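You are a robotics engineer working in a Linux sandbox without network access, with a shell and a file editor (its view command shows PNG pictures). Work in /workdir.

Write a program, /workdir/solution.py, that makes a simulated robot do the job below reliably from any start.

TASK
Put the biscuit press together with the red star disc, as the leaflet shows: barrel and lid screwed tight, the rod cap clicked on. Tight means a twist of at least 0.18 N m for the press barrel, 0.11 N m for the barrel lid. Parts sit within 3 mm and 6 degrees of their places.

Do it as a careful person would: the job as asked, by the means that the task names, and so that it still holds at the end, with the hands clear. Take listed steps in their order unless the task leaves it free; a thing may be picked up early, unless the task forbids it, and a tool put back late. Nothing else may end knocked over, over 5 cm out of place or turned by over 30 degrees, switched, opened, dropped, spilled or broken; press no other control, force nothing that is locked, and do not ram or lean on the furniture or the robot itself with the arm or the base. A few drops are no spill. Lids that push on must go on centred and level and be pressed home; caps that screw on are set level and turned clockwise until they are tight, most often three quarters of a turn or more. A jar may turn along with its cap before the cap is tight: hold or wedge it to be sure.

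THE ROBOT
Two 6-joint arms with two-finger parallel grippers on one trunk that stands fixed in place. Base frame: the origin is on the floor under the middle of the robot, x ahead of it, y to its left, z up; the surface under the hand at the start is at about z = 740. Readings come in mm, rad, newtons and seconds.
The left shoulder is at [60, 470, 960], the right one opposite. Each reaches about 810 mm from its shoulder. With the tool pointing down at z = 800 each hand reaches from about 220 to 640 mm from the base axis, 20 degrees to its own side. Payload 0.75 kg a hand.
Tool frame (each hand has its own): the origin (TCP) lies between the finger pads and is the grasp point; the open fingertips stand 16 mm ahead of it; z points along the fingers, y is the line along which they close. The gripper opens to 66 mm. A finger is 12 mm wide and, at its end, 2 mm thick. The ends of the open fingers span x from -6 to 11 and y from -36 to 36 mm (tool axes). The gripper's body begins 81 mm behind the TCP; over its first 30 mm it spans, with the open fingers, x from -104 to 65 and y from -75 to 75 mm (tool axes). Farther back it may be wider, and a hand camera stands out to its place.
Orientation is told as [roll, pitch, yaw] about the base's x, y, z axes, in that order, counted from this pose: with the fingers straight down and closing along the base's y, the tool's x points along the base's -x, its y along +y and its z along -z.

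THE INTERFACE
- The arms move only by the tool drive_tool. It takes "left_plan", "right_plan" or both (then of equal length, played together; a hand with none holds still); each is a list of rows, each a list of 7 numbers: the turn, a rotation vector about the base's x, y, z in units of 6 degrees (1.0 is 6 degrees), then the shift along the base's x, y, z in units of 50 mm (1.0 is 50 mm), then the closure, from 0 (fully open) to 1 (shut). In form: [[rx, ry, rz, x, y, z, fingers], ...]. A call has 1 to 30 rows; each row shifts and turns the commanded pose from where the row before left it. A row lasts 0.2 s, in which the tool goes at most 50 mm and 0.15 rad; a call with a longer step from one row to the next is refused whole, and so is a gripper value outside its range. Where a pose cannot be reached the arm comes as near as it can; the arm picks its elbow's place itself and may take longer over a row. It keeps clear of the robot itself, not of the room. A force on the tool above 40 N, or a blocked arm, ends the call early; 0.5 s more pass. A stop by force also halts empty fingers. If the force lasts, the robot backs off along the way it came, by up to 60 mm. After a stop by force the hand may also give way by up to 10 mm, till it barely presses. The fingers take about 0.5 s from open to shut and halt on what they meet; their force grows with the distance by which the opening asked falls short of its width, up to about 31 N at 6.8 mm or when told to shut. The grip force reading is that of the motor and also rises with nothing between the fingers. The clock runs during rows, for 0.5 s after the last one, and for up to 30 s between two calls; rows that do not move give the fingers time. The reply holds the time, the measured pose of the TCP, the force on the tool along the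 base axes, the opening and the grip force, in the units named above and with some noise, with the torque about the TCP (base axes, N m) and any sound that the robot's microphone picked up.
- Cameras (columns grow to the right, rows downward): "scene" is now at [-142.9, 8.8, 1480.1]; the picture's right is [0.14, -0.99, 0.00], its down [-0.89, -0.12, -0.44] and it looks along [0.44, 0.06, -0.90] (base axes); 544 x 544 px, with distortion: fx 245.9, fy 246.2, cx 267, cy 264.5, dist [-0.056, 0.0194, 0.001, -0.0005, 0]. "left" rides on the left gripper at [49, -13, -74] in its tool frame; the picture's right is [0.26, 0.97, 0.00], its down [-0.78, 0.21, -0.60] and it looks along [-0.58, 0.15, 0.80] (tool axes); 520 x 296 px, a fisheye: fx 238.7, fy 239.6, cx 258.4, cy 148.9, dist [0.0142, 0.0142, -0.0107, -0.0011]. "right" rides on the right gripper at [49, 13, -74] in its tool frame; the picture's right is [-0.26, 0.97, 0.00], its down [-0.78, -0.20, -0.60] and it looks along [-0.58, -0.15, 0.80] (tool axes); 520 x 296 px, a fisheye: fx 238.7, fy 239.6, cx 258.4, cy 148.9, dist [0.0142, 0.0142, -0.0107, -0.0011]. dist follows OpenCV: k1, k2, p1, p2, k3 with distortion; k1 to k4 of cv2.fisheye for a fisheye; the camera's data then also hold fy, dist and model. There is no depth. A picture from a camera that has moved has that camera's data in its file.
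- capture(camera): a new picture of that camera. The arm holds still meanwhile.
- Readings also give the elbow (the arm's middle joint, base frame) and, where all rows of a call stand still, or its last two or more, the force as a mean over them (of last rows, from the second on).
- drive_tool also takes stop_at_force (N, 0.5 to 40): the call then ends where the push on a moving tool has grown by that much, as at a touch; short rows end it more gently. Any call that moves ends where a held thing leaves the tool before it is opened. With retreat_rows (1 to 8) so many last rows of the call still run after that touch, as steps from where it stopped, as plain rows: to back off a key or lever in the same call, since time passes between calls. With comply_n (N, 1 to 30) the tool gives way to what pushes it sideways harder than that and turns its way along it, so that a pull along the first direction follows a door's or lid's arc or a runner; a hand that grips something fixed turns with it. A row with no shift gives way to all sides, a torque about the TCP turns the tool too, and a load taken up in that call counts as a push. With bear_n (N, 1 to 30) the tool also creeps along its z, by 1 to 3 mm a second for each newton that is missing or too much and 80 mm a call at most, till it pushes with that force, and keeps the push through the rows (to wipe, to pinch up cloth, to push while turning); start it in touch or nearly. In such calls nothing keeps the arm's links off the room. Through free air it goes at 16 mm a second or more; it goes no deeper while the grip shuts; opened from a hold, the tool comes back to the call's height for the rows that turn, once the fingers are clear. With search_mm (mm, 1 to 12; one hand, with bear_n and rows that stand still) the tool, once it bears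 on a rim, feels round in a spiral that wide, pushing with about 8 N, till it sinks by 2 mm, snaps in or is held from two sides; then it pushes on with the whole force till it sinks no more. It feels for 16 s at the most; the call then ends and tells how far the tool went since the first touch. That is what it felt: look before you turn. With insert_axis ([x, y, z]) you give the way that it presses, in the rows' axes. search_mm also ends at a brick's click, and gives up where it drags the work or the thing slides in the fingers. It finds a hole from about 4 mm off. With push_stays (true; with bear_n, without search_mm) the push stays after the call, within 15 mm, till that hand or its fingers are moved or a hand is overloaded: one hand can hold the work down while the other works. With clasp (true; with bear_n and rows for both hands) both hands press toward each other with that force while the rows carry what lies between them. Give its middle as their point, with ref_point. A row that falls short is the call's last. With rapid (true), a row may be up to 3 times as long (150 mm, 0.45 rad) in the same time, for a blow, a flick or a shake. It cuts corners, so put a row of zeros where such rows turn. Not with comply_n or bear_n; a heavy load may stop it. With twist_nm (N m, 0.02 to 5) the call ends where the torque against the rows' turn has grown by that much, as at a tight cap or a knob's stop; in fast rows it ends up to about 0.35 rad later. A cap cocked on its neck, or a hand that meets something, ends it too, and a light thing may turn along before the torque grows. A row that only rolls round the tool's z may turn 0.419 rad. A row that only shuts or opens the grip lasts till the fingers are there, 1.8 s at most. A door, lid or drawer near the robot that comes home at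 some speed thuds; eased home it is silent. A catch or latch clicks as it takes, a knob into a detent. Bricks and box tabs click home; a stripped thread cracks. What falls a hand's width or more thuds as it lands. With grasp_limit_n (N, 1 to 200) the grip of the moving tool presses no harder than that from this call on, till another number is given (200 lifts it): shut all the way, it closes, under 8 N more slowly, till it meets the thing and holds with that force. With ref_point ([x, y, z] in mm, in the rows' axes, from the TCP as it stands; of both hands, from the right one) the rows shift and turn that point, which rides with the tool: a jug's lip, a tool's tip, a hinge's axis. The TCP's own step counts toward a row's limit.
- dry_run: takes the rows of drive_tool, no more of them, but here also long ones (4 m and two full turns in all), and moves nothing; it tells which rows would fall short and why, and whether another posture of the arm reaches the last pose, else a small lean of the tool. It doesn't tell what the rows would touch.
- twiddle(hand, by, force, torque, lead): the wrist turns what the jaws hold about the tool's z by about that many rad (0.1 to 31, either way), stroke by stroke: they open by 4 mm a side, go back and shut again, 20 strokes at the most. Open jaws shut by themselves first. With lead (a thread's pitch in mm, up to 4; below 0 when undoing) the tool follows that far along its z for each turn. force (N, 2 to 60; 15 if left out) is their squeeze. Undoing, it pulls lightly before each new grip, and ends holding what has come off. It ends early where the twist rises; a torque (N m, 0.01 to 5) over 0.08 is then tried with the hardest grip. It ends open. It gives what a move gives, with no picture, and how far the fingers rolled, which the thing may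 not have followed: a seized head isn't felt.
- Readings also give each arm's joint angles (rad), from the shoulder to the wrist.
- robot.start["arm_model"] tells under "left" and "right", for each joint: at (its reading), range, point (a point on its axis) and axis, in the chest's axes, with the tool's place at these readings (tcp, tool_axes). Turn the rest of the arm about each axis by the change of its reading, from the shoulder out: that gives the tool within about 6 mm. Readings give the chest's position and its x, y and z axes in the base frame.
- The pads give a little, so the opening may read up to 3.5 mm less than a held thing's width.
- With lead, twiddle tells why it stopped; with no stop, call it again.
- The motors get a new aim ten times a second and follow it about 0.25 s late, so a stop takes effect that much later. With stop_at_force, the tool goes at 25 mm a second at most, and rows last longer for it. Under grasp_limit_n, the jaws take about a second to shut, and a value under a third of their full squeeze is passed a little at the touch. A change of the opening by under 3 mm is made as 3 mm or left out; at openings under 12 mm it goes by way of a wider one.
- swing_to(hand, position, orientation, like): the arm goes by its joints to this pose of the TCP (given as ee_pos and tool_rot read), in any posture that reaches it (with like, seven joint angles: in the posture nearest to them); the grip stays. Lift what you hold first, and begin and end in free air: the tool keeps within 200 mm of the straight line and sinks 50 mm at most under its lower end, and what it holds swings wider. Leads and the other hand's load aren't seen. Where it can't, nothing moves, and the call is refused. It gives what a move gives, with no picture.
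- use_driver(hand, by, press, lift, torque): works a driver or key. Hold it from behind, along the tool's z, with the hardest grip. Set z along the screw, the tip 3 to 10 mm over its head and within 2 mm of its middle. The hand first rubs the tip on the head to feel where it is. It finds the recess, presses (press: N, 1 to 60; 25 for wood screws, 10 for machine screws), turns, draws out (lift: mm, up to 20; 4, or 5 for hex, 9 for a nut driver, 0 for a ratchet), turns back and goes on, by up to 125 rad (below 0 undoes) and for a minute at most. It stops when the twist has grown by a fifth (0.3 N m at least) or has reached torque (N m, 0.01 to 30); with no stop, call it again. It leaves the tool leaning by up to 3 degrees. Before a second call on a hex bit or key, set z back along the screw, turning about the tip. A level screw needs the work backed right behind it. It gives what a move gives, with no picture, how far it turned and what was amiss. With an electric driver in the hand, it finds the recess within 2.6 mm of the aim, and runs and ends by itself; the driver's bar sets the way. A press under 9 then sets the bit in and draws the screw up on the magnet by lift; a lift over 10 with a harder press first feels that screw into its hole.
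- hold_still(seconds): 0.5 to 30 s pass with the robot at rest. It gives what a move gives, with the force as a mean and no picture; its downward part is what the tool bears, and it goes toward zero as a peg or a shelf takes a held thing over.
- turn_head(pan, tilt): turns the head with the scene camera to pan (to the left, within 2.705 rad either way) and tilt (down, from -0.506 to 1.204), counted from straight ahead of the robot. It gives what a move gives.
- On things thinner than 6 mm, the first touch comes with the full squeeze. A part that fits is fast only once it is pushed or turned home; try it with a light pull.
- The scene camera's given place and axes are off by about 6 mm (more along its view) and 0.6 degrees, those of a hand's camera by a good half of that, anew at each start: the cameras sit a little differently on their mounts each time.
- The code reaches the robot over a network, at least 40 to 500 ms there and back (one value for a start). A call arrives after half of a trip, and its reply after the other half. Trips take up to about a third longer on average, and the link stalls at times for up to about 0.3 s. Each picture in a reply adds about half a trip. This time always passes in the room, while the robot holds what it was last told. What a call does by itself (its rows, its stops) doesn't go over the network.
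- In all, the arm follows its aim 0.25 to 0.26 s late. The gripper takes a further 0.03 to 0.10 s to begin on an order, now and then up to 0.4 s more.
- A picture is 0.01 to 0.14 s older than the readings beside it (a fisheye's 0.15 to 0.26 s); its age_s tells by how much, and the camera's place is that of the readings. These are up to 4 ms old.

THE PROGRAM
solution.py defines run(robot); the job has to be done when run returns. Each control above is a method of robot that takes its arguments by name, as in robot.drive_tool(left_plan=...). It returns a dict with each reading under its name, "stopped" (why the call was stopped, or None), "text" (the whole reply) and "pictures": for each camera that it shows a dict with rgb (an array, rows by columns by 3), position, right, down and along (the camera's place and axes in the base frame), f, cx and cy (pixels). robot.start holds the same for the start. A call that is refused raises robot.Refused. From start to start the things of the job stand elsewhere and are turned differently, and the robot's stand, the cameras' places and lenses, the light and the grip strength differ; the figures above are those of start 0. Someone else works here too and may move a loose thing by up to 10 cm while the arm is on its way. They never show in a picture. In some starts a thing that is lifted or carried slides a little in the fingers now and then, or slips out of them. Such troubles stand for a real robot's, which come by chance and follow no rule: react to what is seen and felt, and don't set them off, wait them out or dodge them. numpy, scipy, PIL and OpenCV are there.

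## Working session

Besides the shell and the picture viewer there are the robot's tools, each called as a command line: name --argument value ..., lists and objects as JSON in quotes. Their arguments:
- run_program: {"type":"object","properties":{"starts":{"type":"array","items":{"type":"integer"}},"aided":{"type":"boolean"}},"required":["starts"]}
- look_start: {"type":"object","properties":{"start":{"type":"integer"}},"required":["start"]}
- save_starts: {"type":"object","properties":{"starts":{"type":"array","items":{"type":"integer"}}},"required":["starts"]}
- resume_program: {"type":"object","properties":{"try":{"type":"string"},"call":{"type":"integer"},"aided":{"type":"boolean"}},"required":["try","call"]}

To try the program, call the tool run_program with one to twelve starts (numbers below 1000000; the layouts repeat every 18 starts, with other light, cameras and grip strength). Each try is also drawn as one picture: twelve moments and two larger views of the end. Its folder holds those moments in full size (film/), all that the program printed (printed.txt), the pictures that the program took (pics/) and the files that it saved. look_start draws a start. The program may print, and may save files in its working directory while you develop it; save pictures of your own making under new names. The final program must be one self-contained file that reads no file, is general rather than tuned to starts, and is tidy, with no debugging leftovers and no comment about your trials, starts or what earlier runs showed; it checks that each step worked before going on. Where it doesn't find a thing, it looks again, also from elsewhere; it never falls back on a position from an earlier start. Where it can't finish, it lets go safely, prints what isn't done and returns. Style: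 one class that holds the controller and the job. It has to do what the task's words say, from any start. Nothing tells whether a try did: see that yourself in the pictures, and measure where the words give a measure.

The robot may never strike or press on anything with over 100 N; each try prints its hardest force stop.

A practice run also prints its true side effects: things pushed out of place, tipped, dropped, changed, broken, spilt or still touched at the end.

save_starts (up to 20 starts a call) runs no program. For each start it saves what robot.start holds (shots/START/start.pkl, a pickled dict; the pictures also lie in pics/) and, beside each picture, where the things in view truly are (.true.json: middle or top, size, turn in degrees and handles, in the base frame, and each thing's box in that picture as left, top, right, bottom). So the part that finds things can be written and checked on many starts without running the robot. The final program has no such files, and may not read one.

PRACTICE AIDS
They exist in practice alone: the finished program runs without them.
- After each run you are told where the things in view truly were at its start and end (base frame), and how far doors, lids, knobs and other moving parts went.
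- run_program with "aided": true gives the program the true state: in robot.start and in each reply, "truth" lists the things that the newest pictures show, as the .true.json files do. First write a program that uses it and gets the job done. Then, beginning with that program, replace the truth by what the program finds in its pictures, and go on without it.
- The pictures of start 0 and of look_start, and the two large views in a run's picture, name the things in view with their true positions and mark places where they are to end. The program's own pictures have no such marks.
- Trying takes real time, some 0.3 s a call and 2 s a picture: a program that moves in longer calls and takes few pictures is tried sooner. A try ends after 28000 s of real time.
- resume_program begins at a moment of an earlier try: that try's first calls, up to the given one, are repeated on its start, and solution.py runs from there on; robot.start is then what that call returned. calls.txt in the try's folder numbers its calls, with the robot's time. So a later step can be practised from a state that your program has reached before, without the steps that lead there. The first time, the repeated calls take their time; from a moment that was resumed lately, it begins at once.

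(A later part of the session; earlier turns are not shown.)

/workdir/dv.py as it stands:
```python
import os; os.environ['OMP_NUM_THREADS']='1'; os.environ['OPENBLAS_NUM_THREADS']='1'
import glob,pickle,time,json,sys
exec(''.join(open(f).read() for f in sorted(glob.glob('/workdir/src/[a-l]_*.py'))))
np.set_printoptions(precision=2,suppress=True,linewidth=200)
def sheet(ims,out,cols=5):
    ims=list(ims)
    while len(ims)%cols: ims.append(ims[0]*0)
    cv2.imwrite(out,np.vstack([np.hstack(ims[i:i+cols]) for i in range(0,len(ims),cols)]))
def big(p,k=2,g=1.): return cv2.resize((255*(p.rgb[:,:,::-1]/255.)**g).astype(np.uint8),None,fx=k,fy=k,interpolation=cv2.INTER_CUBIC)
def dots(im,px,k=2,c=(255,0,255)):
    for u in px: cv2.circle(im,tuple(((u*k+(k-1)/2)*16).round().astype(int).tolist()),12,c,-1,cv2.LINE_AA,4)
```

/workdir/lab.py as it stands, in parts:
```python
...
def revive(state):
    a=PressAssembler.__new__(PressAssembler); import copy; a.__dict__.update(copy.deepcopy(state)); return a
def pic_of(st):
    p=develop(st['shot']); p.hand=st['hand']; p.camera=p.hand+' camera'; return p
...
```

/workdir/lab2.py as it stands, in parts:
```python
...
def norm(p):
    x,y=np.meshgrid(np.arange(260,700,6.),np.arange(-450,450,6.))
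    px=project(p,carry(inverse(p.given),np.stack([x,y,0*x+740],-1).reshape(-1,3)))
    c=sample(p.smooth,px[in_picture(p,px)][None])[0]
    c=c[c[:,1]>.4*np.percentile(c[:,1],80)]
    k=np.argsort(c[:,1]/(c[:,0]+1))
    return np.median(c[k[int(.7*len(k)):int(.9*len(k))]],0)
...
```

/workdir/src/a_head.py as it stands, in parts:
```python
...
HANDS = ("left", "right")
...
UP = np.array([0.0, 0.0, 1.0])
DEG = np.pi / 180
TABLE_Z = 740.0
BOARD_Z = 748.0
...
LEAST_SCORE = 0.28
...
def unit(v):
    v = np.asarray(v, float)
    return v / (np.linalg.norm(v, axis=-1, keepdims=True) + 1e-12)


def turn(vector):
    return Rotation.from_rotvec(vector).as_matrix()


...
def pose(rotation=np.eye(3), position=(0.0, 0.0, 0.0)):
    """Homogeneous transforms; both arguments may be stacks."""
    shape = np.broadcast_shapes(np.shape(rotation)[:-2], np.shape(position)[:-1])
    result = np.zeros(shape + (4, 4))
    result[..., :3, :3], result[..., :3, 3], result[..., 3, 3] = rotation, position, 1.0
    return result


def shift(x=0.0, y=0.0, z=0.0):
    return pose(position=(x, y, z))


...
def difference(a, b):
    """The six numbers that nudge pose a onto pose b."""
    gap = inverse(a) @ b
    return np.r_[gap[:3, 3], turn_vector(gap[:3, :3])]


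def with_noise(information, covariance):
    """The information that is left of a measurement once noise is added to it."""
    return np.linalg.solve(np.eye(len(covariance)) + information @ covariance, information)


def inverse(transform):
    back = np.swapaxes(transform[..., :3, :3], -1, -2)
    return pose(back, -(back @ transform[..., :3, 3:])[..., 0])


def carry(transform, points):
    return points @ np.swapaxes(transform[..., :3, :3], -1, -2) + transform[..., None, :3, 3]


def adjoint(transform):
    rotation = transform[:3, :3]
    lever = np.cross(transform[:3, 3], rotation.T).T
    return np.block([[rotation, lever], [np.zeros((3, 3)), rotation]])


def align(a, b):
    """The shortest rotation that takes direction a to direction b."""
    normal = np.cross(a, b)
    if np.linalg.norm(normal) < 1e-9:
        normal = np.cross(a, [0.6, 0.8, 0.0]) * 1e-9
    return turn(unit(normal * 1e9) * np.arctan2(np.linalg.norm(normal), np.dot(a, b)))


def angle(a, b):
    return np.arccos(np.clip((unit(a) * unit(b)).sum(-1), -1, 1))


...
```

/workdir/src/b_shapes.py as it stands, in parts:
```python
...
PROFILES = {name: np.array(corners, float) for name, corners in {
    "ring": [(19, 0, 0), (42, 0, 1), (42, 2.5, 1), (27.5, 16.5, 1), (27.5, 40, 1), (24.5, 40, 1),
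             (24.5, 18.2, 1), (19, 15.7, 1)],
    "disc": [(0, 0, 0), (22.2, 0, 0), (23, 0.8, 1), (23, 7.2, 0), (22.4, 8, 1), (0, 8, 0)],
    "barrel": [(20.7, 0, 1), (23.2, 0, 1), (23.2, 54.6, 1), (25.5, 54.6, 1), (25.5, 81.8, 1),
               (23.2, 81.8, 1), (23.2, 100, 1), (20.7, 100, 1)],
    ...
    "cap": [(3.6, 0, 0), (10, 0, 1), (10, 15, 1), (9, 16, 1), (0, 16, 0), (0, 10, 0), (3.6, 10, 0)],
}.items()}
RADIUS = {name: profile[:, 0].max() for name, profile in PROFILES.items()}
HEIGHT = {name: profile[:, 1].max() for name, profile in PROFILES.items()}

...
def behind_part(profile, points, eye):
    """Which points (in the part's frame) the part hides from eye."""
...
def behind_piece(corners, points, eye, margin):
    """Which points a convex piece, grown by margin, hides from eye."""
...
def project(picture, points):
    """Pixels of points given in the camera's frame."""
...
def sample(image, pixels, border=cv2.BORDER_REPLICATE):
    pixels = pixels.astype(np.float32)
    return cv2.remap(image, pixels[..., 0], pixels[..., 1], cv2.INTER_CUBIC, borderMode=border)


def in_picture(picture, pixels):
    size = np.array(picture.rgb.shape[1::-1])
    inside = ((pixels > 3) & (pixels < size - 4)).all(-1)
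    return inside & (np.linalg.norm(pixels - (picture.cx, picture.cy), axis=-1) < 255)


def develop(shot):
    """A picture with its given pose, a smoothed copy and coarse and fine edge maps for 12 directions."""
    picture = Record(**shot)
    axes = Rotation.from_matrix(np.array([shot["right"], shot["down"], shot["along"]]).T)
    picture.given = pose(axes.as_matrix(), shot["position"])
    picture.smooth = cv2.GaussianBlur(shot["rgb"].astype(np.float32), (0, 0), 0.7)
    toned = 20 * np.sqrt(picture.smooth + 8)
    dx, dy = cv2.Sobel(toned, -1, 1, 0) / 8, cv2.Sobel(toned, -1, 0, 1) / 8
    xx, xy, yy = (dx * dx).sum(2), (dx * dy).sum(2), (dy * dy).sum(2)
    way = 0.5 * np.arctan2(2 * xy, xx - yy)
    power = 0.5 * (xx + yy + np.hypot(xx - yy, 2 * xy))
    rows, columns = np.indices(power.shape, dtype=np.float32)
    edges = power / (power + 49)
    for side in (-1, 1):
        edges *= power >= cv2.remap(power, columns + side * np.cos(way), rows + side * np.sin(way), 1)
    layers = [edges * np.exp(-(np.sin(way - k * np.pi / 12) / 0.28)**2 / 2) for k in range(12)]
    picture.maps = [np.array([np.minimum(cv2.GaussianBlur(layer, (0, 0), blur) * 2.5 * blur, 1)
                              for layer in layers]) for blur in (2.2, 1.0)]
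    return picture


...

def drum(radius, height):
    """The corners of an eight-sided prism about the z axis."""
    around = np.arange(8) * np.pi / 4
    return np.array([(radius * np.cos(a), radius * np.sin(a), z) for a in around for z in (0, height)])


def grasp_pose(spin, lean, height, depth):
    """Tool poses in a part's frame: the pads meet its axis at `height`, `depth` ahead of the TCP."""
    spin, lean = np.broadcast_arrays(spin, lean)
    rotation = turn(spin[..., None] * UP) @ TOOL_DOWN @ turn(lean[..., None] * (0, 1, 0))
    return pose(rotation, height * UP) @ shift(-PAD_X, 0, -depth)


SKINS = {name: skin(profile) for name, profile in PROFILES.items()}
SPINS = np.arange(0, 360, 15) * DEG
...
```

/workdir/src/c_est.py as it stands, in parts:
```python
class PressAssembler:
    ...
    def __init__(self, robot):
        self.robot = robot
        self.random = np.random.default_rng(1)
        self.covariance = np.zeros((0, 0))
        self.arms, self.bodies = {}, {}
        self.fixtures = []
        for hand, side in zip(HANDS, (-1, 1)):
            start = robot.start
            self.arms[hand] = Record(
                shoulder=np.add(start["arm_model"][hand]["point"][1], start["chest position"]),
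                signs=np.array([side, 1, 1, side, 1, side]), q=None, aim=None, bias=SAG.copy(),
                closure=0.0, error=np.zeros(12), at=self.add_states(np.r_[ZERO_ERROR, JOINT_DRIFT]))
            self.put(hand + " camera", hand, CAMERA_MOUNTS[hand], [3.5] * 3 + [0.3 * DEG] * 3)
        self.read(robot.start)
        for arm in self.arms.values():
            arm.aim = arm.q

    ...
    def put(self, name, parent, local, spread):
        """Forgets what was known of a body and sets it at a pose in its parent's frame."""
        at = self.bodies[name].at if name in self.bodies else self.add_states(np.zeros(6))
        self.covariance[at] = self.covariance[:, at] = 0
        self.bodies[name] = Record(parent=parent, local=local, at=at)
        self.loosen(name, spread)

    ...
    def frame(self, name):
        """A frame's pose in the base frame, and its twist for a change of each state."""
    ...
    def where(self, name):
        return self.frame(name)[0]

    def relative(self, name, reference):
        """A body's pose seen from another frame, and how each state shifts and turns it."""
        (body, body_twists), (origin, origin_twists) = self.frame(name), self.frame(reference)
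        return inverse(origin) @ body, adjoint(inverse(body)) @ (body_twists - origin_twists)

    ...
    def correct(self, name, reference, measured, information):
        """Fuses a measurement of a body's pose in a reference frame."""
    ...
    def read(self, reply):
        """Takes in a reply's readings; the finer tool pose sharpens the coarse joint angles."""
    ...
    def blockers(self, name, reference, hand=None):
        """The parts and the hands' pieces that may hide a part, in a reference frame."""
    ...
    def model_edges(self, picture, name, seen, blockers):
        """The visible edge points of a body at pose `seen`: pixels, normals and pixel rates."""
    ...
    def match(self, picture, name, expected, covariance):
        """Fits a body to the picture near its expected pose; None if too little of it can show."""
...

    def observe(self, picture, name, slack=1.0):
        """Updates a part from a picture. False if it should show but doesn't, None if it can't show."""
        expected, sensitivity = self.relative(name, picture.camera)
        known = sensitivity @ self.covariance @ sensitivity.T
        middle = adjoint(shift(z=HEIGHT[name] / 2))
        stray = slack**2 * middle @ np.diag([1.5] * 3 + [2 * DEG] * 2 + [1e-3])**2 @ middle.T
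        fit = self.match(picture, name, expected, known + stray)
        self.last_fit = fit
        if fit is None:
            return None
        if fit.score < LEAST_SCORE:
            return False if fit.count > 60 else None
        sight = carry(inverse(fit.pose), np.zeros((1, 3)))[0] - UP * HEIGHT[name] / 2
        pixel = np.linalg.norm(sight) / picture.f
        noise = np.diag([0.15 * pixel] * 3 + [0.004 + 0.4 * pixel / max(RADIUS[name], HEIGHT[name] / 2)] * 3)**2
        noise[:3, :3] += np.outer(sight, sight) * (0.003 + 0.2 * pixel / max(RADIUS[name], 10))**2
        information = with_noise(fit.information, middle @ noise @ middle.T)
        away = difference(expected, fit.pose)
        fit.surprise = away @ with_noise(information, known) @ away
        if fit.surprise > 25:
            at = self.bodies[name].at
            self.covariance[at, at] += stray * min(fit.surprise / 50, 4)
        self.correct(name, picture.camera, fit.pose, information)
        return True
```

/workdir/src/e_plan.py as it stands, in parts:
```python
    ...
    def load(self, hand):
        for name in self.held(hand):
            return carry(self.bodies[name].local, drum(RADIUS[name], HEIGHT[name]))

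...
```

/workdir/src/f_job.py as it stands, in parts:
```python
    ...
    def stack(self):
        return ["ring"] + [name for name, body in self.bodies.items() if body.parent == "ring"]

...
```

```bash
cd /workdir; python3 - <<'EOF'
import re
s=open('src/b_shapes.py').read()
s=s.replace('''}.items()}
RADIUS''','''}.items()}
PROFILES["blue disc"] = PROFILES["yellow disc"] = PROFILES["disc"]
RADIUS''')
s=s.replace('''SKINS = {name''','''def ramp(values, zero, one):
    return np.clip((values - zero) / (one - zero), 0, 1)


def table_colour(picture):
    """The colour of the table, which is the greenest large thing in the work area."""
    pixels = project(picture, carry(inverse(picture.given), GROUND[30:250:3, 35:-35:3].reshape(-1, 3)))
    colours = sample(picture.smooth, pixels[in_picture(picture, pixels)][None])[0]
    colours = colours[colours[:, 1] > 0.4 * np.percentile(colours[:, 1], 80)]
    order = np.argsort(colours[:, 1] / (colours[:, 0] + 1))
    return np.median(colours[order[int(0.7 * len(order)):int(0.9 * len(order))]], 0)


def colour_classes(picture):
    """How much each pixel looks like each colour, judged against the table's."""
    r, g, b = np.moveaxis(np.log((picture.smooth + 4) / (table_colour(picture) + 4)), -1, 0)
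    warm, cold = r - g, b - g
    grey = ramp(warm, 0.02, 0.07) * ramp(warm, 0.45, 0.28) * ramp(cold, -0.01, 0.05)
    wood = ramp(warm, 0.03, 0.09) * ramp(cold, 0.0, -0.05) * ramp(g, -0.3, 0.0)
    return {"table": ramp(np.hypot(warm, cold), 0.11, 0.06) * ramp(g, -1.2, -0.8),
            "grey": grey, "white": grey * ramp(g, -0.2, 0.1), "wood": wood, "hole": ramp(g, 0.25, -0.4),
            "black": np.maximum(grey * ramp(g, 0.0, -0.15), ramp(g, -0.8, -1.3)),
            "red": ramp(warm, 0.45, 0.7) * ramp(cold, -0.35, -0.15),
            "teal": ramp(warm, -0.15, -0.3) * ramp(cold, 0.45, 0.3),
            "blue": ramp(cold, 0.3, 0.5) * ramp(warm, 0.0, -0.1),
            "yellow": ramp(cold + 0.8 * warm, -0.08, -0.18) * ramp(g, -0.1, 0.15),
            "brown": ramp(warm, 0.25, 0.38) * ramp(cold, -0.12, -0.25) * ramp(g, 0.15, -0.1)}


def blur(plan, radius):
    return cv2.GaussianBlur(plan.astype(np.float32), (0, 0), radius / CELL)


def resting_axes(tilts):
    """Directions that a part's axis may have, for tilts from the vertical in degrees."""
    return [np.array([np.sin(tilt) * np.cos(a), np.sin(tilt) * np.sin(a), np.cos(tilt)])
            for tilt in np.array(tilts) * DEG
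            for a in np.linspace(0, 2 * np.pi, 1 + int(13 * np.sin(tilt)), endpoint=False)]


CELL = 2.0
GROUND = np.stack(np.broadcast_arrays(np.arange(200, 780, CELL)[:, None], np.arange(-520, 520, CELL), TABLE_Z), -1)
LEAFLET = np.array([(x + 0.364 * z, y, z) for x in (0, 90) for y in (-210, 210) for z in (0, 265)])

# How each part is spotted: a patch of colour, its radius and height on the axis, and the tilts to try.
MARKS = {name: Record(colour=colour, radius=radius, height=height, tilts=tilts)
         for name, (colour, radius, height, tilts) in {
             "disc": ("red", 22, 6, (0, 20)),
             "blue disc": ("blue", 22, 6, (0,)),
             "yellow disc": ("yellow", 22, 6, (0,)),
             "lid": ("teal", 25, 12, (0, 18, 180)),
             "barrel": ("teal", 17, 68, (90, 0, 180)),
             "ring": ("grey", 36, 18, (0,)),
             "rod": ("brown", 12, 15, (0,)),
             "piston": ("white", 19, 15, (0, 22, 105, 180)),
             "grip": ("hole", 4, 24, (0, 26)),
             "cap": ("black", 11, 8, (0, 28, 90)),
         }.items()}
SKINS = {name''')
open('src/b_shapes.py','w').write(s)
open('src/c_find.py','w').write('''
    # ---- Finding

    def map_table(self):
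        """Finds the leaflet and the room that is free on the table in the scene camera's picture."""
        picture = develop(self.robot.capture(camera="scene")["pictures"]["scene"])
        pixels = project(picture, carry(inverse(picture.given), GROUND))
        classes = colour_classes(picture)
        self.bare_table = blur(sample(classes["table"], pixels), 4) > 0.5
        paper = sample(classes["white"], pixels)
        grid = np.stack(np.meshgrid(*[np.arange(-260, 261, CELL)] * 2, [0], indexing="ij"), -1)[:, :, 0]
        best = (0.5, None)
        for yaw in np.arange(-30, 31, 2) * DEG:
            depth, side, _ = np.moveaxis(grid @ turn(yaw * UP), -1, 0)
            low, side = (depth > 0) & (depth < 40), np.abs(side)
            zones = [(1.0, low & (side < 205)), (-0.7, (depth < 0) & (depth > -20) & (side < 205)),
                     (0.3, low & (side > 180) & (side < 210)), (-0.6, low & (side > 215) & (side < 245))]
            merit = cv2.filter2D(paper, -1, sum(weight * zone / zone.sum() for weight, zone in zones),
                                 borderType=cv2.BORDER_CONSTANT)
            foot = GROUND.reshape(-1, 3)[merit.argmax()]
            best = max(best, (merit.max(), pose(turn(yaw * UP), foot)), key=lambda option: option[0])
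        if best[1] is not None:
            self.leaflet = carry(best[1], LEAFLET)
            face = np.linspace(*np.linspace(LEAFLET[:2], LEAFLET[2:4], 36).swapaxes(0, 1), 24).reshape(-1, 3)
            self.fixtures = [carry(best[1] @ shift(x=x), face) for x in (-8, 30, 70)]

    def candidates(self, picture, classes, name):
        """The directions, in the camera's frame, of the patches that may be a part's mark."""
        mark, camera = MARKS[name], self.where(picture.camera)
        points = carry(inverse(camera), GROUND + 18 * UP)
        pixels = project(picture, points)
        patch = sample(classes[mark.colour], pixels)
        response = blur(patch, 0.55 * mark.radius) - blur(patch, 1.3 * mark.radius)
        if mark.colour == "hole":
            response *= 2 * blur(sample(classes["wood"], pixels), 8)**3
        peaks = (response > 0.08) & (response == cv2.dilate(response, np.ones((9, 9))))
        cells = np.argwhere(peaks & in_picture(picture, pixels))
        cells = cells[np.argsort(-response[tuple(cells.T)])]
        parts, pieces = self.blockers(name, picture.camera, picture.hand)
        if self.leaflet is not None:
            pieces.append((carry(inverse(camera), self.leaflet), -20))
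        around = drum(0.7 * RADIUS[name], 0)[::2] @ camera[:3, :3]
        for point in points[tuple(cells.T)]:
            hidden = ~in_picture(picture, project(picture, point + around))
            for corners, margin in pieces:
                hidden |= behind_piece(corners, point + around, np.zeros(3), margin)
            if hidden.sum() < 2 and not any(behind_part(profile, carry(into, 1.2 * point[None]), into[:3, 3])[0]
                                            for profile, into in parts):
                yield unit(point)

    def detect(self, picture, classes, name):
        """Looks all over a picture for a part that lies loose, and enters it if it is there."""
        mark, camera = MARKS[name], self.where(picture.camera)
        pivot = adjoint(shift(z=mark.height))
        spread = pivot @ np.diag([5] * 3 + [8 * DEG] * 2 + [1e-3])**2 @ pivot.T
        best = None
        for sight, _ in zip(self.candidates(picture, classes, name), range(4)):
            ray = camera[:3, :3] @ sight
            for axis in resting_axes(mark.tilts):
                guess = pose(align(UP, axis)) @ shift(z=-mark.height)
                rise = BOARD_Z - carry(guess, SKINS[name])[:, 2].min() - camera[2, 3]
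                guess = shift(*(camera[:3, 3] + ray * rise / ray[2])) @ guess
                along = np.r_[ray @ guess[:3, :3], 0, 0, 0]
                fit = self.match(picture, name, inverse(camera) @ guess, spread + 12**2 * np.outer(along, along))
                if fit and fit.merit > (best.merit if best else 0.4):
                    best = fit
            if best and best.merit > 0.52:
                break
        self.last_fit = best
        if best:
            self.put(name, None, camera @ best.pose, [60] * 3 + [30 * DEG] * 2 + [1e-3])
            self.fuse(picture, name, best)
            self.settle(name)
        return best is not None

    def settle(self, name):
        """Tells the filter that a part rests on the table or a board; the ring and the rod stand upright."""
        part = self.where(name)
        floor, doubt = {"ring": (TABLE_Z, 1), "rod": (BOARD_Z, 1)}.get(name, (BOARD_Z, 5))
        resting = shift(z=floor - carry(part, SKINS[name])[:, 2].min()) @ part
        row = np.r_[part[2, :3], 0, 0, 0] / doubt
        information = np.outer(row, row)
        if name in ("ring", "rod") and part[2, 2] > np.cos(12 * DEG):
            resting = pose(align(part[:3, 2], UP) @ part[:3, :3], (*part[:2, 3], floor))
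            information[3:5, 3:5] += np.eye(2) / (0.4 * DEG)**2
        self.correct(name, None, resting, information)
''')
s=open('src/c_est.py').read()
s=s.replace('''        self.fixtures = []
''','''        self.fixtures, self.leaflet, self.bare_table = [], None, None
''')
old=s[s.index("    def observe("):]
new='''    def observe(self, picture, name, slack=1.0):
        """Updates a part from a picture. False if it should show but doesn't, None if it can't show."""
        expected, sensitivity = self.relative(name, picture.camera)
        middle = adjoint(shift(z=HEIGHT[name] / 2))
        stray = slack**2 * middle @ np.diag([1.5] * 3 + [2 * DEG] * 2 + [1e-3])**2 @ middle.T
        fit = self.match(picture, name, expected, sensitivity @ self.covariance @ sensitivity.T + stray)
        self.last_fit = fit
        if fit is None:
            return None
        if fit.score < LEAST_SCORE:
            return False if fit.count > 60 else None
        self.fuse(picture, name, fit, stray)
        return True

    def fuse(self, picture, name, fit, stray=0.0):
        """Takes in a fit; one that is far from what was expected means that the part has strayed."""
        expected, sensitivity = self.relative(name, picture.camera)
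        middle = adjoint(shift(z=HEIGHT[name] / 2))
        sight = inverse(fit.pose)[:3, 3] - UP * HEIGHT[name] / 2
        pixel = np.linalg.norm(sight) / picture.f
        noise = np.diag([0.15 * pixel] * 3 + [0.004 + 0.4 * pixel / max(RADIUS[name], HEIGHT[name] / 2)] * 3)**2
        noise[:3, :3] += np.outer(sight, sight) * (0.003 + 0.2 * pixel / max(RADIUS[name], 10))**2
        information = with_noise(fit.information, middle @ noise @ middle.T)
        away = difference(expected, fit.pose)
        fit.surprise = away @ with_noise(information, sensitivity @ self.covariance @ sensitivity.T) @ away
        if fit.surprise > 25:
            at = self.bodies[name].at
            self.covariance[at, at] += stray * min(fit.surprise / 50, 4)
        self.correct(name, picture.camera, fit.pose, information)
'''
s=s.replace(old,new)
s=s.replace("""            picture.maps = [np.array([np.minimum(cv2.GaussianBlur(layer, (0, 0), blur)""","XX")
open('src/c_est.py','w').write(s)
s=open('src/b_shapes.py').read()
s=s.replace("cv2.GaussianBlur(layer, (0, 0), blur) * 2.5 * blur, 1)","cv2.GaussianBlur(layer, (0, 0), width) * 2.5 * width, 1)").replace("for blur in (2.2, 1.0)","for width in (2.2, 1.0)")
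open('src/b_shapes.py','w').write(s)
EOF
cat > det.py <<'EOF'
exec(open('lab.py').read().split("if __name__")[0])
TN={'blue disc':'blue','yellow disc':'yellow'}
for d in sorted(glob.glob('runs/00[89]_start*'))[int(sys.argv[1])::int(sys.argv[2])]:
    t0=time.time()
    L=pickle.load(open(d+'/log.pkl','rb')); truth=L['states'][-1]['truth']; S=pickle.load(open(d+'/scene.pkl','rb'))
    a=revive(L['states'][2]['state']); a.leaflet=None; a.robot=Record(capture=lambda camera:S); a.map_table()
    line=f"{int(d[-2:])-18} leaf {a.leaflet[[0,2]].mean(0)[:2].round()+(96,0)} {truth.get('leaflet',{}).get('centre')}"
    found={}
    for i in (2,5,3,6):
        st=L['states'][i]; p=pic_of(st)
        for h in HANDS: a.arms[h].q=st['state']['arms'][h].q
        cl=colour_classes(p)
        for n in MARKS:
            if n in a.bodies: a.observe(p,n)
        for n in MARKS:
            if n not in a.bodies and a.detect(p,cl,n): found[n]=(i,a.last_fit.merit)
    for n in MARKS:
        t=truth.get(TN.get(n,n))
        if n not in a.bodies: line+=f' | {n} MISSING'; continue
        T=a.where(n); c=carry(T,UP[None]*HEIGHT[n]/2)[0]; e=np.linalg.norm(c-t['centre']); et=angle(T[:3,2],UP)/DEG-t['tilt']
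        line+=f" | {n[:4]}{found[n][0]} {found[n][1]:.2f} {e:.0f},{et:.0f}"+('!!' if e>25 or abs(et)>8 else '')
    print(line,round(time.time()-t0),flush=True)
EOF
(python3 det.py 0 2 > d0.txt 2>&1 & python3 det.py 1 2 > d1.txt 2>&1; wait); cat d0.txt d1.txt
```

```text
0 leaf [622.  68.] [610.0, 70.0, 873.0] | disc2 0.68 13,19!! | blue2 0.75 16,2 | yell2 0.70 12,4 | lid3 0.69 9,1 | barr3 0.63 17,-0 | ring MISSING | rod5 0.63 10,6 | pist2 0.66 14,-3 | grip2 0.51 4,1 | cap2 0.70 6,4 8
2 leaf [788. -18.] None | disc2 0.52 20,3 | blue2 0.67 19,4 | yell5 0.55 48,6!! | lid5 0.76 33,2!! | barr2 0.51 21,2 | ring MISSING | rod5 0.56 28,1!! | pist2 0.59 23,-5 | grip5 0.55 27,2!! | cap2 0.47 298,54!! 11
4 leaf [724. -70.] [710.0, -78.0, 873.0] | disc2 0.59 17,2 | blue2 0.62 17,1 | yell5 0.47 49,3!! | lid3 0.65 19,2 | barr2 0.42 23,4 | ring3 0.46 18,0 | rod5 0.48 33,1!! | pist2 0.51 17,2 | grip5 0.51 26,-1!! | cap5 0.56 29,1!! 13
6 leaf [ 658. -128.] [654.0, -123.0, 873.0] | disc2 0.60 14,13!! | blue2 0.66 12,3 | yell2 0.42 12,3 | lid3 0.79 15,1 | barr2 0.55 13,1 | ring2 0.55 13,0 | rod2 0.67 581,14!! | pist2 0.63 12,2 | grip5 0.70 16,4 | cap2 0.41 496,91!! 10
8 leaf [608.  14.] [611.0, 8.0, 873.0] | disc2 0.54 23,6 | blue2 0.71 24,3 | yell2 0.70 21,13!! | lid3 0.67 18,4 | barrel MISSING | ring5 0.50 29,1!! | rod5 0.64 40,1!! | pist2 0.61 28,155!! | grip5 0.59 44,2!! | cap2 0.56 14,-0 12
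10 leaf [714.  22.] [710.0, 20.0, 873.0] | disc2 0.52 24,4 | blue2 0.63 22,2 | yell5 0.44 78,4!! | lid5 0.73 43,5!! | barr2 0.48 31,-3!! | ring MISSING | rod2 0.52 537,26!! | pist2 0.53 27,-5!! | grip5 0.55 42,-5!! | cap2 0.49 357,97!! 10
12 leaf [594.  44.] [592.0, 44.0, 873.0] | disc2 0.62 14,17!! | blue2 0.78 12,3 | yell2 0.74 8,6 | lid3 0.78 14,1 | barr2 0.57 11,1 | ring2 0.57 7,0 | rod2 0.57 502,23!! | pist2 0.43 323,95!! | grip2 0.47 481,33!! | cap2 0.59 9,4 11
14 leaf [652.  52.] [653.0, 51.0, 873.0] | disc2 0.59 19,5 | blue2 0.75 15,2 | yell2 0.59 31,15!! | lid5 0.68 77,4!! | barr2 0.44 23,-2 | ring3 0.58 28,0!! | rod5 0.58 64,1!! | pist2 0.59 24,155!! | grip2 0.52 33,14!! | cap2 0.41 417,50!! 11
16 leaf [630.  20.] [610.0, 20.0, 873.0] | disc2 0.64 4,12!! | blue2 0.76 3,1 | yell2 0.81 6,8!! | lid3 0.72 13,0 | barr2 0.44 8,-2 | ring5 0.53 8,0 | rod5 0.67 13,1 | pist2 0.65 16,179!! | grip2 0.55 11,1 | cap2 0.40 188,45!! 9
1 leaf [716.  62.] [710.0, 70.0, 873.0] | disc2 0.66 7,2 | blue2 0.74 9,1 | yell2 0.49 6,6 | lid MISSING | barr2 0.57 6,2 | ring3 0.50 5,0 | rod2 0.53 489,20!! | pist2 0.56 5,-0 | grip5 0.50 3,6 | cap2 0.50 558,101!! 13
3 leaf [620.  24.] [610.0, 20.0, 873.0] | disc2 0.64 5,7 | blue2 0.72 6,3 | yell2 0.73 9,9!! | lid5 0.73 6,1 | barr3 0.52 6,-0 | ring6 0.53 3,0 | rod5 0.61 8,1 | pist2 0.65 4,1 | grip2 0.51 486,20!! | cap2 0.50 489,59!! 13
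5 leaf [684. -20.] [699.0, -27.0, 873.0] | disc2 0.53 6,2 | blue2 0.69 7,2 | yell2 0.53 10,23!! | lid5 0.77 13,1 | barr2 0.52 11,3 | ring3 0.48 8,0 | rod5 0.54 17,3 | pist2 0.54 8,2 | grip5 0.53 17,2 | cap5 0.66 17,4 12
7 leaf [620.  12.] [610.0, 20.0, 873.0] | disc2 0.61 12,6 | blue2 0.71 14,9!! | yell2 0.78 12,7 | lid3 0.68 5,0 | barr2 0.57 13,-0 | ring5 0.47 7,0 | rod2 0.54 495,1!! | pist2 0.68 16,164!! | grip5 0.59 3,-0 | cap2 0.54 578,59!! 9
9 leaf [610.  84.] [602.0, 71.0, 873.0] | disc2 0.66 32,4!! | blue2 0.60 34,4!! | yellow disc MISSING | lid5 0.75 12,2 | barr2 0.60 31,4!! | ring2 0.57 23,1 | rod2 0.43 545,3!! | pist2 0.64 28,1!! | grip2 0.44 297,17!! | cap2 0.52 558,99!! 12
11 leaf [612. -56.] [606.0, -51.0, 873.0] | disc2 0.62 19,7 | blue disc MISSING | yell2 0.66 19,7 | lid3 0.56 26,2!! | barr2 0.53 19,2 | ring6 0.51 30,0!! | rod2 0.43 481,1!! | pist2 0.60 25,160!! | grip2 0.47 458,12!! | cap2 0.43 303,126!! 11
13 leaf [688. -16.] [661.0, -11.0, 873.0] | disc2 0.60 8,16!! | blue2 0.66 4,2 | yell2 0.68 7,5 | lid5 0.77 12,0 | barrel MISSING | ring3 0.50 9,0 | rod2 0.47 525,14!! | pist2 0.68 6,-2 | grip5 0.54 14,2 | cap2 0.47 464,-86!! 10
15 leaf [656. -32.] [660.0, -30.0, 873.0] | disc2 0.60 30,13!! | blue2 0.65 18,3 | yell2 0.65 35,53!! | lid3 0.69 28,1!! | barr2 0.56 20,-0 | ring3 0.57 23,4 | rod5 0.62 46,1!! | pist2 0.62 22,-0 | grip5 0.65 33,7!! | cap5 0.64 49,10!! 12
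17 leaf [682.   4.] [661.0, -14.0, 873.0] | disc2 0.58 14,15!! | blue2 0.66 16,2 | yell2 0.68 18,11!! | lid5 0.76 24,0 | barr2 0.52 15,3 | ring6 0.58 12,0 | rod2 0.49 464,11!! | pist2 0.60 18,-1 | grip2 0.53 300,16!! | cap2 0.42 247,66!! 11
```

```bash
cd /workdir; cat > det.py <<'EOF'
exec(open('lab.py').read().split("if __name__")[0])
TN={'blue disc':'blue','yellow disc':'yellow'}
ims=[]
def crop(a,p,n,fit,label):
    T=fit.pose; c=project(p,carry(T,UP[None]*HEIGHT[n]/2))[0]; h=max(RADIUS[n]*2.2,HEIGHT[n]*.7)*p.f/np.linalg.norm(T[:3,3]); k=64/h
    M=np.array([[h/64,0,c[0]-h],[0,h/64,c[1]-h]])
    im=cv2.warpAffine(p.rgb[:,:,::-1].copy(),M,(128,128),flags=cv2.INTER_CUBIC|cv2.WARP_INVERSE_MAP)
    for u in (a.model_edges(p,n,T,a.blockers(n,p.camera,p.hand))[0]-(c-h))*k: cv2.circle(im,tuple((u*16).round().astype(int).tolist()),6,(255,0,255),-1,cv2.LINE_AA,4)
    im=im[::-1,::-1].copy(); cv2.putText(im,label,(1,10),0,.38,(0,255,255),1); return im
for d in sorted(glob.glob('runs/00[89]_start*'))[int(sys.argv[1])::int(sys.argv[2])]:
    t0=time.time()
    L=pickle.load(open(d+'/log.pkl','rb')); truth=L['states'][-1]['truth']; S=pickle.load(open(d+'/scene.pkl','rb'))
    a=revive(L['states'][2]['state']); a.leaflet=None; a.robot=Record(capture=lambda camera:S); a.map_table()
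    line=f"{int(d[-2:])-18}"
    found={}
    for i in (2,5,3,6):
        st=L['states'][i]; p=pic_of(st)
        for h in HANDS: a.arms[h].q=st['state']['arms'][h].q
        cl=colour_classes(p)
        for n in MARKS:
            if n in a.bodies: a.observe(p,n)
        for n in MARKS:
            if n not in a.bodies and a.detect(p,cl,n):
                found[n]=(i,a.last_fit.merit); t=truth.get(TN.get(n,n)); T=a.where(n)
                if np.linalg.norm(carry(T,UP[None]*HEIGHT[n]/2)[0]-t['centre'])>70 or abs(angle(T[:3,2],UP)/DEG-t['tilt'])>20 or a.last_fit.merit<float(sys.argv[3]): ims.append(crop(a,p,n,a.last_fit,f"{int(d[-2:])-18} {n[:4]} {a.last_fit.merit:.2f}"))
    for n in MARKS:
        t=truth.get(TN.get(n,n))
        if n not in a.bodies: line+=f' | {n} MISSING'; continue
        T=a.where(n); c=carry(T,UP[None]*HEIGHT[n]/2)[0]; e=np.linalg.norm(c-t['centre']); et=angle(T[:3,2],UP)/DEG-t['tilt']
        line+=f" | {n[:4]}{found[n][0]} {found[n][1]:.2f} {e:.0f},{et:.0f}"+('!!' if e>35 or abs(et)>10 else '')
    print(line,round(time.time()-t0),flush=True)
pickle.dump(ims,open(f'ims{sys.argv[1]}.pkl','wb'))
EOF
cat > det.sh <<'EOF'
(python3 det.py 0 2 ${1:-0} > d0.txt 2>&1 & python3 det.py 1 2 ${1:-0} > d1.txt 2>&1; wait); cat d0.txt d1.txt | sort -n
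python3 -c "
exec(open('dv.py').read()); ims=sum([pickle.load(open(f'ims{i}.pkl','rb')) for i in (0,1)],[]); print(len(ims)); sheet(ims,'v/m.png',12)"
EOF
bash det.sh | tail -1
```

```text
33
```

View /workdir/v/m.png

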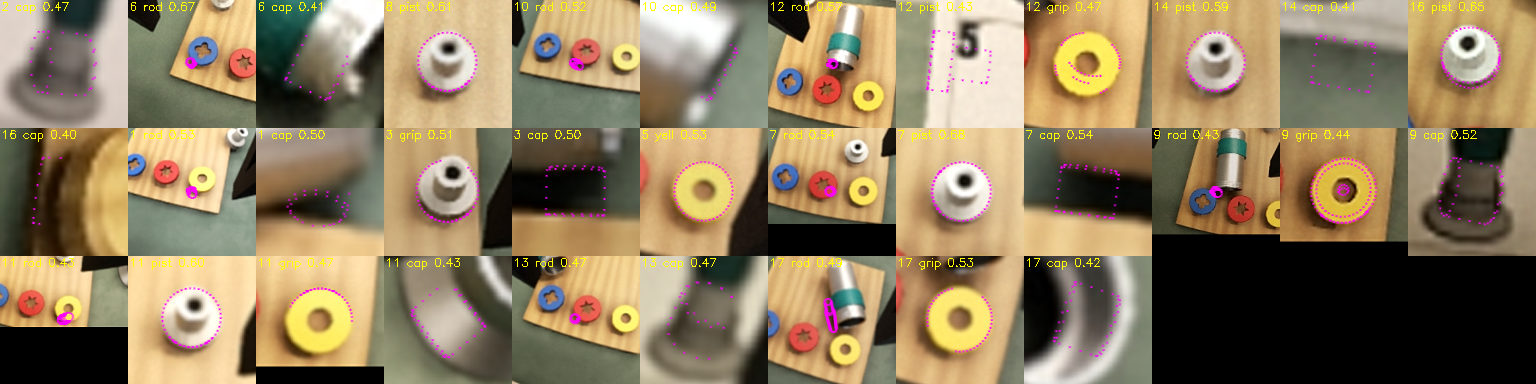

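```bash
cd /workdir; python3 - <<'EOF'
s=open('src/b_shapes.py').read()
s=s.replace('''def blur(plan''','''def cover(picture, pieces):
    """The mask of the pixels that convex pieces cover; their corners are given in the camera's frame."""
    mask = np.zeros(picture.rgb.shape[:2], np.uint8)
    for corners in pieces:
        points = np.linspace(corners[:, None], corners[None], 5).reshape(-1, 3)
        pixels = project(picture, points[points[:, 2] > 1]).round().astype(np.int32)
        if len(pixels):
            cv2.fillConvexPoly(mask, cv2.convexHull(pixels), 1)
    return mask


def part_pieces(name, seen):
    corners = PROFILES[name][:, :2]
    return [carry(seen, np.vstack([circle(*a), circle(*b)])) for a, b in zip(corners, corners[1:]) if b[1] > a[1]]


def grown(mask, pixels):
    return cv2.dilate(mask, np.ones((2 * pixels + 1,) * 2, np.uint8))


def blur(plan''')
old=s[s.index('def drum('):s.index('def grasp_pose')]
s=s.replace(old,'''def circle(radius, height):
    around = np.arange(12) * np.pi / 6
    return np.stack([radius * np.cos(around), radius * np.sin(around), 0 * around + height], -1)


def drum(radius, low, high):
    return np.vstack([circle(radius, low), circle(radius, high)])


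''')
old=s[s.index('# How each part is spotted'):s.index('SKINS = {name')]
s=s.replace(old,'''# How each part is spotted: the colour, radius and extent of a patch on it, and the tilts to try.
MARKS = {name: Record(colour=colour, radius=radius, low=low, high=high, tilts=tilts)
         for name, (colour, radius, low, high, tilts) in {
             "disc": ("red", 22, 0, 8, (0, 20)),
             "blue disc": ("blue", 22, 0, 8, (0,)),
             "yellow disc": ("yellow", 22, 0, 8, (0,)),
             "lid": ("teal", 26, 0, 20, (0, 18, 180)),
             "barrel": ("teal", 19, 60, 77, (90, 0, 180)),
             "ring": ("metal", 30, 0, 36, (0,)),
             "piston": ("white", 16, 2, 22, (0, 22, 105, 180)),
             "rod": ("brown", 10, 0, 28, (0,)),
             "grip": ("wood", 21, 2, 24, (0, 26)),
             "cap": ("black", 9, 1, 15, (0, 28, 90)),
         }.items()}
''')
old=s[s.index('    grey = ramp'):s.index('def cover')]
s=s.replace(old,'''    grey = ramp(warm, 0.02, 0.07) * ramp(warm, 0.45, 0.28) * ramp(cold, -0.01, 0.05)
    yellow = ramp(cold + 0.8 * warm, -0.06, -0.14) * ramp(g, -0.3, 0.0)
    dark = ramp(g, -0.8, -1.3)
    return {"table": ramp(np.hypot(warm, cold), 0.11, 0.06) * (1 - dark),
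            "wood": ramp(warm, 0.03, 0.09) * ramp(cold, 0.0, -0.05) * (1 - dark),
            "metal": np.maximum(grey, dark), "white": grey * ramp(g, -0.3, 0.0), "hole": ramp(g, 0.25, -0.4),
            "black": np.maximum(grey * ramp(g, 0.0, -0.15), dark), "yellow": yellow,
            "red": ramp(warm, 0.45, 0.7) * ramp(cold, -0.35, -0.15),
            "teal": ramp(warm, -0.15, -0.3) * ramp(cold, 0.45, 0.3),
            "blue": ramp(cold, 0.3, 0.5) * ramp(warm, 0.0, -0.1),
            "brown": ramp(warm, 0.25, 0.38) * ramp(cold, -0.12, -0.25) * ramp(g, 0.15, -0.1)}


''')
open('src/b_shapes.py','w').write(s)
s=open('src/e_plan.py').read()
s=s.replace("drum(RADIUS[name], HEIGHT[name])","drum(RADIUS[name], 0, HEIGHT[name])")
open('src/e_plan.py','w').write(s)
s=open('src/c_find.py').read()
s=s.replace("            self.leaflet = carry(best[1], LEAFLET)\n","")
old=s[s.index('    def candidates'):s.index('    def settle')]
s=s.replace(old,'''    def unclaimed(self, picture):
        """The mask of the pixels that show neither the fingers nor a known part."""
        pieces = [corners for corners, _ in self.blockers(None, picture.camera, picture.hand)[1][:]]
        for name in self.bodies.keys() & PROFILES.keys():
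            pieces += part_pieces(name, self.relative(name, picture.camera)[0])
        return 1 - grown(cover(picture, pieces), 1)

    def candidates(self, picture, classes, free, name):
        """Points on the sight lines to the patches that may be a part's mark, the likeliest first."""
        mark, points = MARKS[name], GROUND + 18 * UP
        pixels = project(picture, carry(inverse(self.where(picture.camera)), points))
        colour, radius, around = mark.colour, mark.radius, classes["table"] + classes["wood"]
        if name == "grip":
            colour, radius, around = "hole", 4, 0.45 * classes["wood"]
        patch, around, free = (sample(plan.astype(np.float32), pixels, cv2.BORDER_CONSTANT) for plan in (
            classes[colour] * free, around * free, free))
        response = (blur(patch, 0.55 * radius) - blur(patch, 1.3 * radius)) * ramp(blur(around, 2 * radius), 0.15, 0.4)
        peaks = (response > 0.08) & (response == cv2.dilate(response, np.ones((9, 9)))) & in_picture(picture, pixels)
        return points[peaks][np.argsort(-response[peaks])[:4]]

    def looks_right(self, picture, classes, free, name, seen):
        """Whether a fit shows enough of the part, in its own colour and with table or board around it."""
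        mark = MARKS[name]
        patch = cover(picture, [carry(seen, drum(mark.radius, mark.low, mark.high))]) > 0
        whole = cover(picture, part_pieces(name, seen) + part_pieces("socket", seen) * (name == "rod"))
        around = grown(whole, 5) > grown(whole, 2)
        inside = in_picture(picture, project(picture, carry(seen, SKINS[name]))).mean()
        self.dbg = (inside, free[whole > 0].mean(), (classes[mark.colour] * free)[patch].mean(), (classes["table"] + classes["wood"])[around].mean())
        return (inside > 0.75 and free[whole > 0].mean() > 0.7 and (classes[mark.colour] * free)[patch].mean() > 0.5
                and (classes["table"] + classes["wood"])[around].mean() > 0.45)

    def detect(self, picture, classes, name):
        """Looks all over a picture for a part that lies loose, and enters it if it is there."""
        mark, camera, free = MARKS[name], self.where(picture.camera), self.unclaimed(picture)
        height = mark.high if name == "grip" else (mark.low + mark.high) / 2
        pivot = adjoint(shift(z=height))
        spread = pivot @ np.diag([5] * 3 + [(3 if len(mark.tilts) == 1 else 8) * DEG] * 2 + [1e-3])**2 @ pivot.T
        best, most = None, 0
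        for point in self.candidates(picture, classes, free, name):
            ray = unit(point - camera[:3, 3])
            for axis in resting_axes(mark.tilts):
                guess = pose(align(UP, axis)) @ shift(z=-height)
                rise = BOARD_Z - carry(guess, SKINS[name])[:, 2].min() - camera[2, 3]
                guess = shift(*(camera[:3, 3] + ray * rise / ray[2])) @ guess
                along = np.r_[ray @ guess[:3, :3], 0, 0, 0]
                fit = self.match(picture, name, inverse(camera) @ guess, spread + 12**2 * np.outer(along, along))
                if fit and fit.merit > 0.38 and (fit.merit - 0.3) * fit.count > most:
                    if self.looks_right(picture, classes, free, name, fit.pose):
                        best, most = fit, (fit.merit - 0.3) * fit.count
                        fit.dbg = self.dbg
            if best and best.merit > 0.5:
                break
        self.last_fit = best
        if best:
            self.put(name, None, camera @ best.pose, [60] * 3 + [30 * DEG] * 2 + [1e-3])
            self.fuse(picture, name, best)
            self.settle(name)
        return best is not None

''').replace("[1][:]]","[1]]")
open('src/c_find.py','w').write(s)
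s=open('src/c_est.py').read()
s=s.replace("self.fixtures, self.leaflet, self.bare_table = [], None, None","self.fixtures, self.bare_table = [], None")
open('src/c_est.py','w').write(s)
EOF
sed -i 's/{a.last_fit.merit:.2f}"))/{a.last_fit.merit:.2f} {a.last_fit.count}")); cv2.putText(ims[-1]," ".join(f"{v:.2f}"[-3:] for v in a.last_fit.dbg),(1,124),0,.38,(0,255,255),1)/' det.py
python3 - <<'EOF'
s=open('/workdir/det.py').read()
s=s.replace("or a.last_fit.merit<float(sys.argv[3]): ims","or a.last_fit.merit<float(sys.argv[3]):\n                    ims")
open('/workdir/det.py','w').write(s)
EOF
bash det.sh 0.48
```

```text
0 | disc2 0.69 12,19!! | blue2 0.75 15,3 | yell2 0.73 12,8 | lid3 0.70 5,1 | barr3 0.53 11,3 | ring2 0.57 7,0 | pist2 0.68 11,-3 | rod5 0.62 8,4 | grip2 0.50 3,3 | cap2 0.70 4,4 9
1 | disc2 0.65 4,2 | blue2 0.73 6,0 | yell2 0.50 3,5 | lid MISSING | barr2 0.57 1,3 | ring3 0.51 2,0 | pist2 0.56 2,-0 | rod5 0.51 7,3 | grip5 0.50 4,6 | cap5 0.62 5,2 13
2 | disc2 0.52 20,4 | blue2 0.65 17,3 | yell3 0.48 20,8 | lid5 0.75 31,2 | barr2 0.51 16,2 | ring3 0.47 21,0 | pist2 0.59 19,-5 | rod5 0.56 27,1 | grip5 0.55 25,2 | cap2 0.50 268,59!! 14
3 | disc2 0.64 15,7 | blue2 0.71 16,1 | yell2 0.77 15,7 | lid5 0.74 10,1 | barr3 0.53 13,-1 | ring2 0.62 11,0 | pist2 0.64 13,1 | rod5 0.60 11,1 | grip6 0.58 11,2 | cap2 0.51 10,92!! 14
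4 | disc2 0.58 10,2 | blue2 0.61 14,1 | yell2 0.40 9,8 | lid3 0.64 18,1 | barr6 0.56 13,0 | ring3 0.47 9,0 | pist2 0.49 25,0 | rod5 0.48 17,1 | grip5 0.51 14,-3 | cap5 0.55 17,2 18
5 | disc2 0.53 4,2 | blue2 0.67 5,1 | yell2 0.42 9,11!! | lid5 0.77 11,1 | barr2 0.50 6,3 | ring3 0.48 8,0 | pist2 0.54 7,2 | rod5 0.54 11,0 | grip5 0.53 11,3 | cap2 0.43 473,85!! 13
6 | disc2 0.61 15,6 | blue2 0.67 16,5 | yell2 0.56 18,9 | lid3 0.80 19,1 | barr2 0.52 19,1 | ring2 0.57 17,0 | pist2 0.63 17,2 | rod5 0.61 20,1 | grip5 0.70 19,4 | cap2 0.54 141,103!! 12
7 | disc2 0.60 8,3 | blue2 0.68 10,4 | yell2 0.74 8,6 | lid3 0.68 6,-1 | barr2 0.57 10,0 | ring5 0.58 6,0 | pist2 0.61 6,13!! | rod5 0.63 9,1 | grip5 0.59 5,0 | cap2 0.52 581,56!! 12
8 | disc2 0.58 11,3 | blue2 0.69 12,3 | yell2 0.67 9,8 | lid3 0.66 6,2 | barrel MISSING | ring2 0.43 5,0 | pist2 0.57 9,23!! | rod6 0.61 6,1 | grip5 0.59 6,6 | cap2 0.55 4,5 14
9 | disc2 0.64 5,7 | blue2 0.63 7,3 | yell2 0.64 3,6 | lid5 0.75 2,1 | barr2 0.60 4,-0 | ring2 0.65 3,0 | pist2 0.67 5,-2 | rod5 0.60 6,7 | grip2 0.39 41,21!! | cap5 0.62 5,3 12
10 | disc2 0.52 4,5 | blue2 0.63 6,2 | yell2 0.48 13,9 | lid5 0.72 14,3 | barrel MISSING | ring MISSING | pist2 0.54 7,-4 | rod5 0.59 14,0 | grip5 0.45 15,-5 | cap5 0.64 14,2 16
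11 | disc2 0.66 10,4 | blue2 0.66 12,6 | yell2 0.69 8,5 | lid3 0.58 3,1 | barr2 0.54 9,1 | ring5 0.53 4,0 | pist2 0.57 8,19!! | rod5 0.64 2,6 | grip5 0.63 3,11!! | cap2 0.38 569,73!! 14
12 | disc2 0.67 25,16!! | blue2 0.77 24,4 | yell2 0.73 20,5 | lid2 0.39 383,16!! | barrel MISSING | ring2 0.64 19,0 | pist2 0.45 103,108!! | rod5 0.61 15,4 | grip5 0.55 16,5 | cap2 0.59 15,96!! 15
13 | disc2 0.53 8,8 | blue2 0.67 7,2 | yell2 0.64 10,10!! | lid5 0.77 11,0 | barrel MISSING | ring3 0.50 9,0 | pist2 0.68 9,-2 | rod5 0.57 11,5 | grip5 0.54 12,2 | cap5 0.44 13,-73!! 18
14 | disc2 0.58 5,4 | blue2 0.76 6,1 | yell2 0.67 8,9 | lid5 0.69 5,1 | barrel MISSING | ring5 0.52 4,0 | pist2 0.58 4,1 | rod5 0.59 3,1 | grip2 0.44 5,2 | cap2 0.51 641,33!! 13
15 | disc2 0.67 23,10!! | blue2 0.62 17,1 | yell2 0.55 19,13!! | lid3 0.70 25,1 | barr2 0.55 24,-2 | ring3 0.60 22,0 | pist2 0.62 21,-0 | rod5 0.61 24,1 | grip5 0.65 24,9 | cap2 0.41 357,28!! 12
16 | disc2 0.64 5,12!! | blue2 0.75 3,2 | yell2 0.79 8,5 | lid3 0.72 11,0 | barrel MISSING | ring5 0.62 8,0 | pist2 0.63 5,0 | rod5 0.66 13,1 | grip2 0.54 11,2 | cap2 0.41 438,97!! 12
17 | disc2 0.52 6,7 | blue2 0.66 7,1 | yell2 0.68 11,11!! | lid5 0.77 8,1 | barr2 0.52 7,4 | ring2 0.53 4,0 | pist2 0.60 10,-3 | rod5 0.58 11,4 | grip5 0.41 6,15!! | cap5 0.67 9,3 14
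28
```

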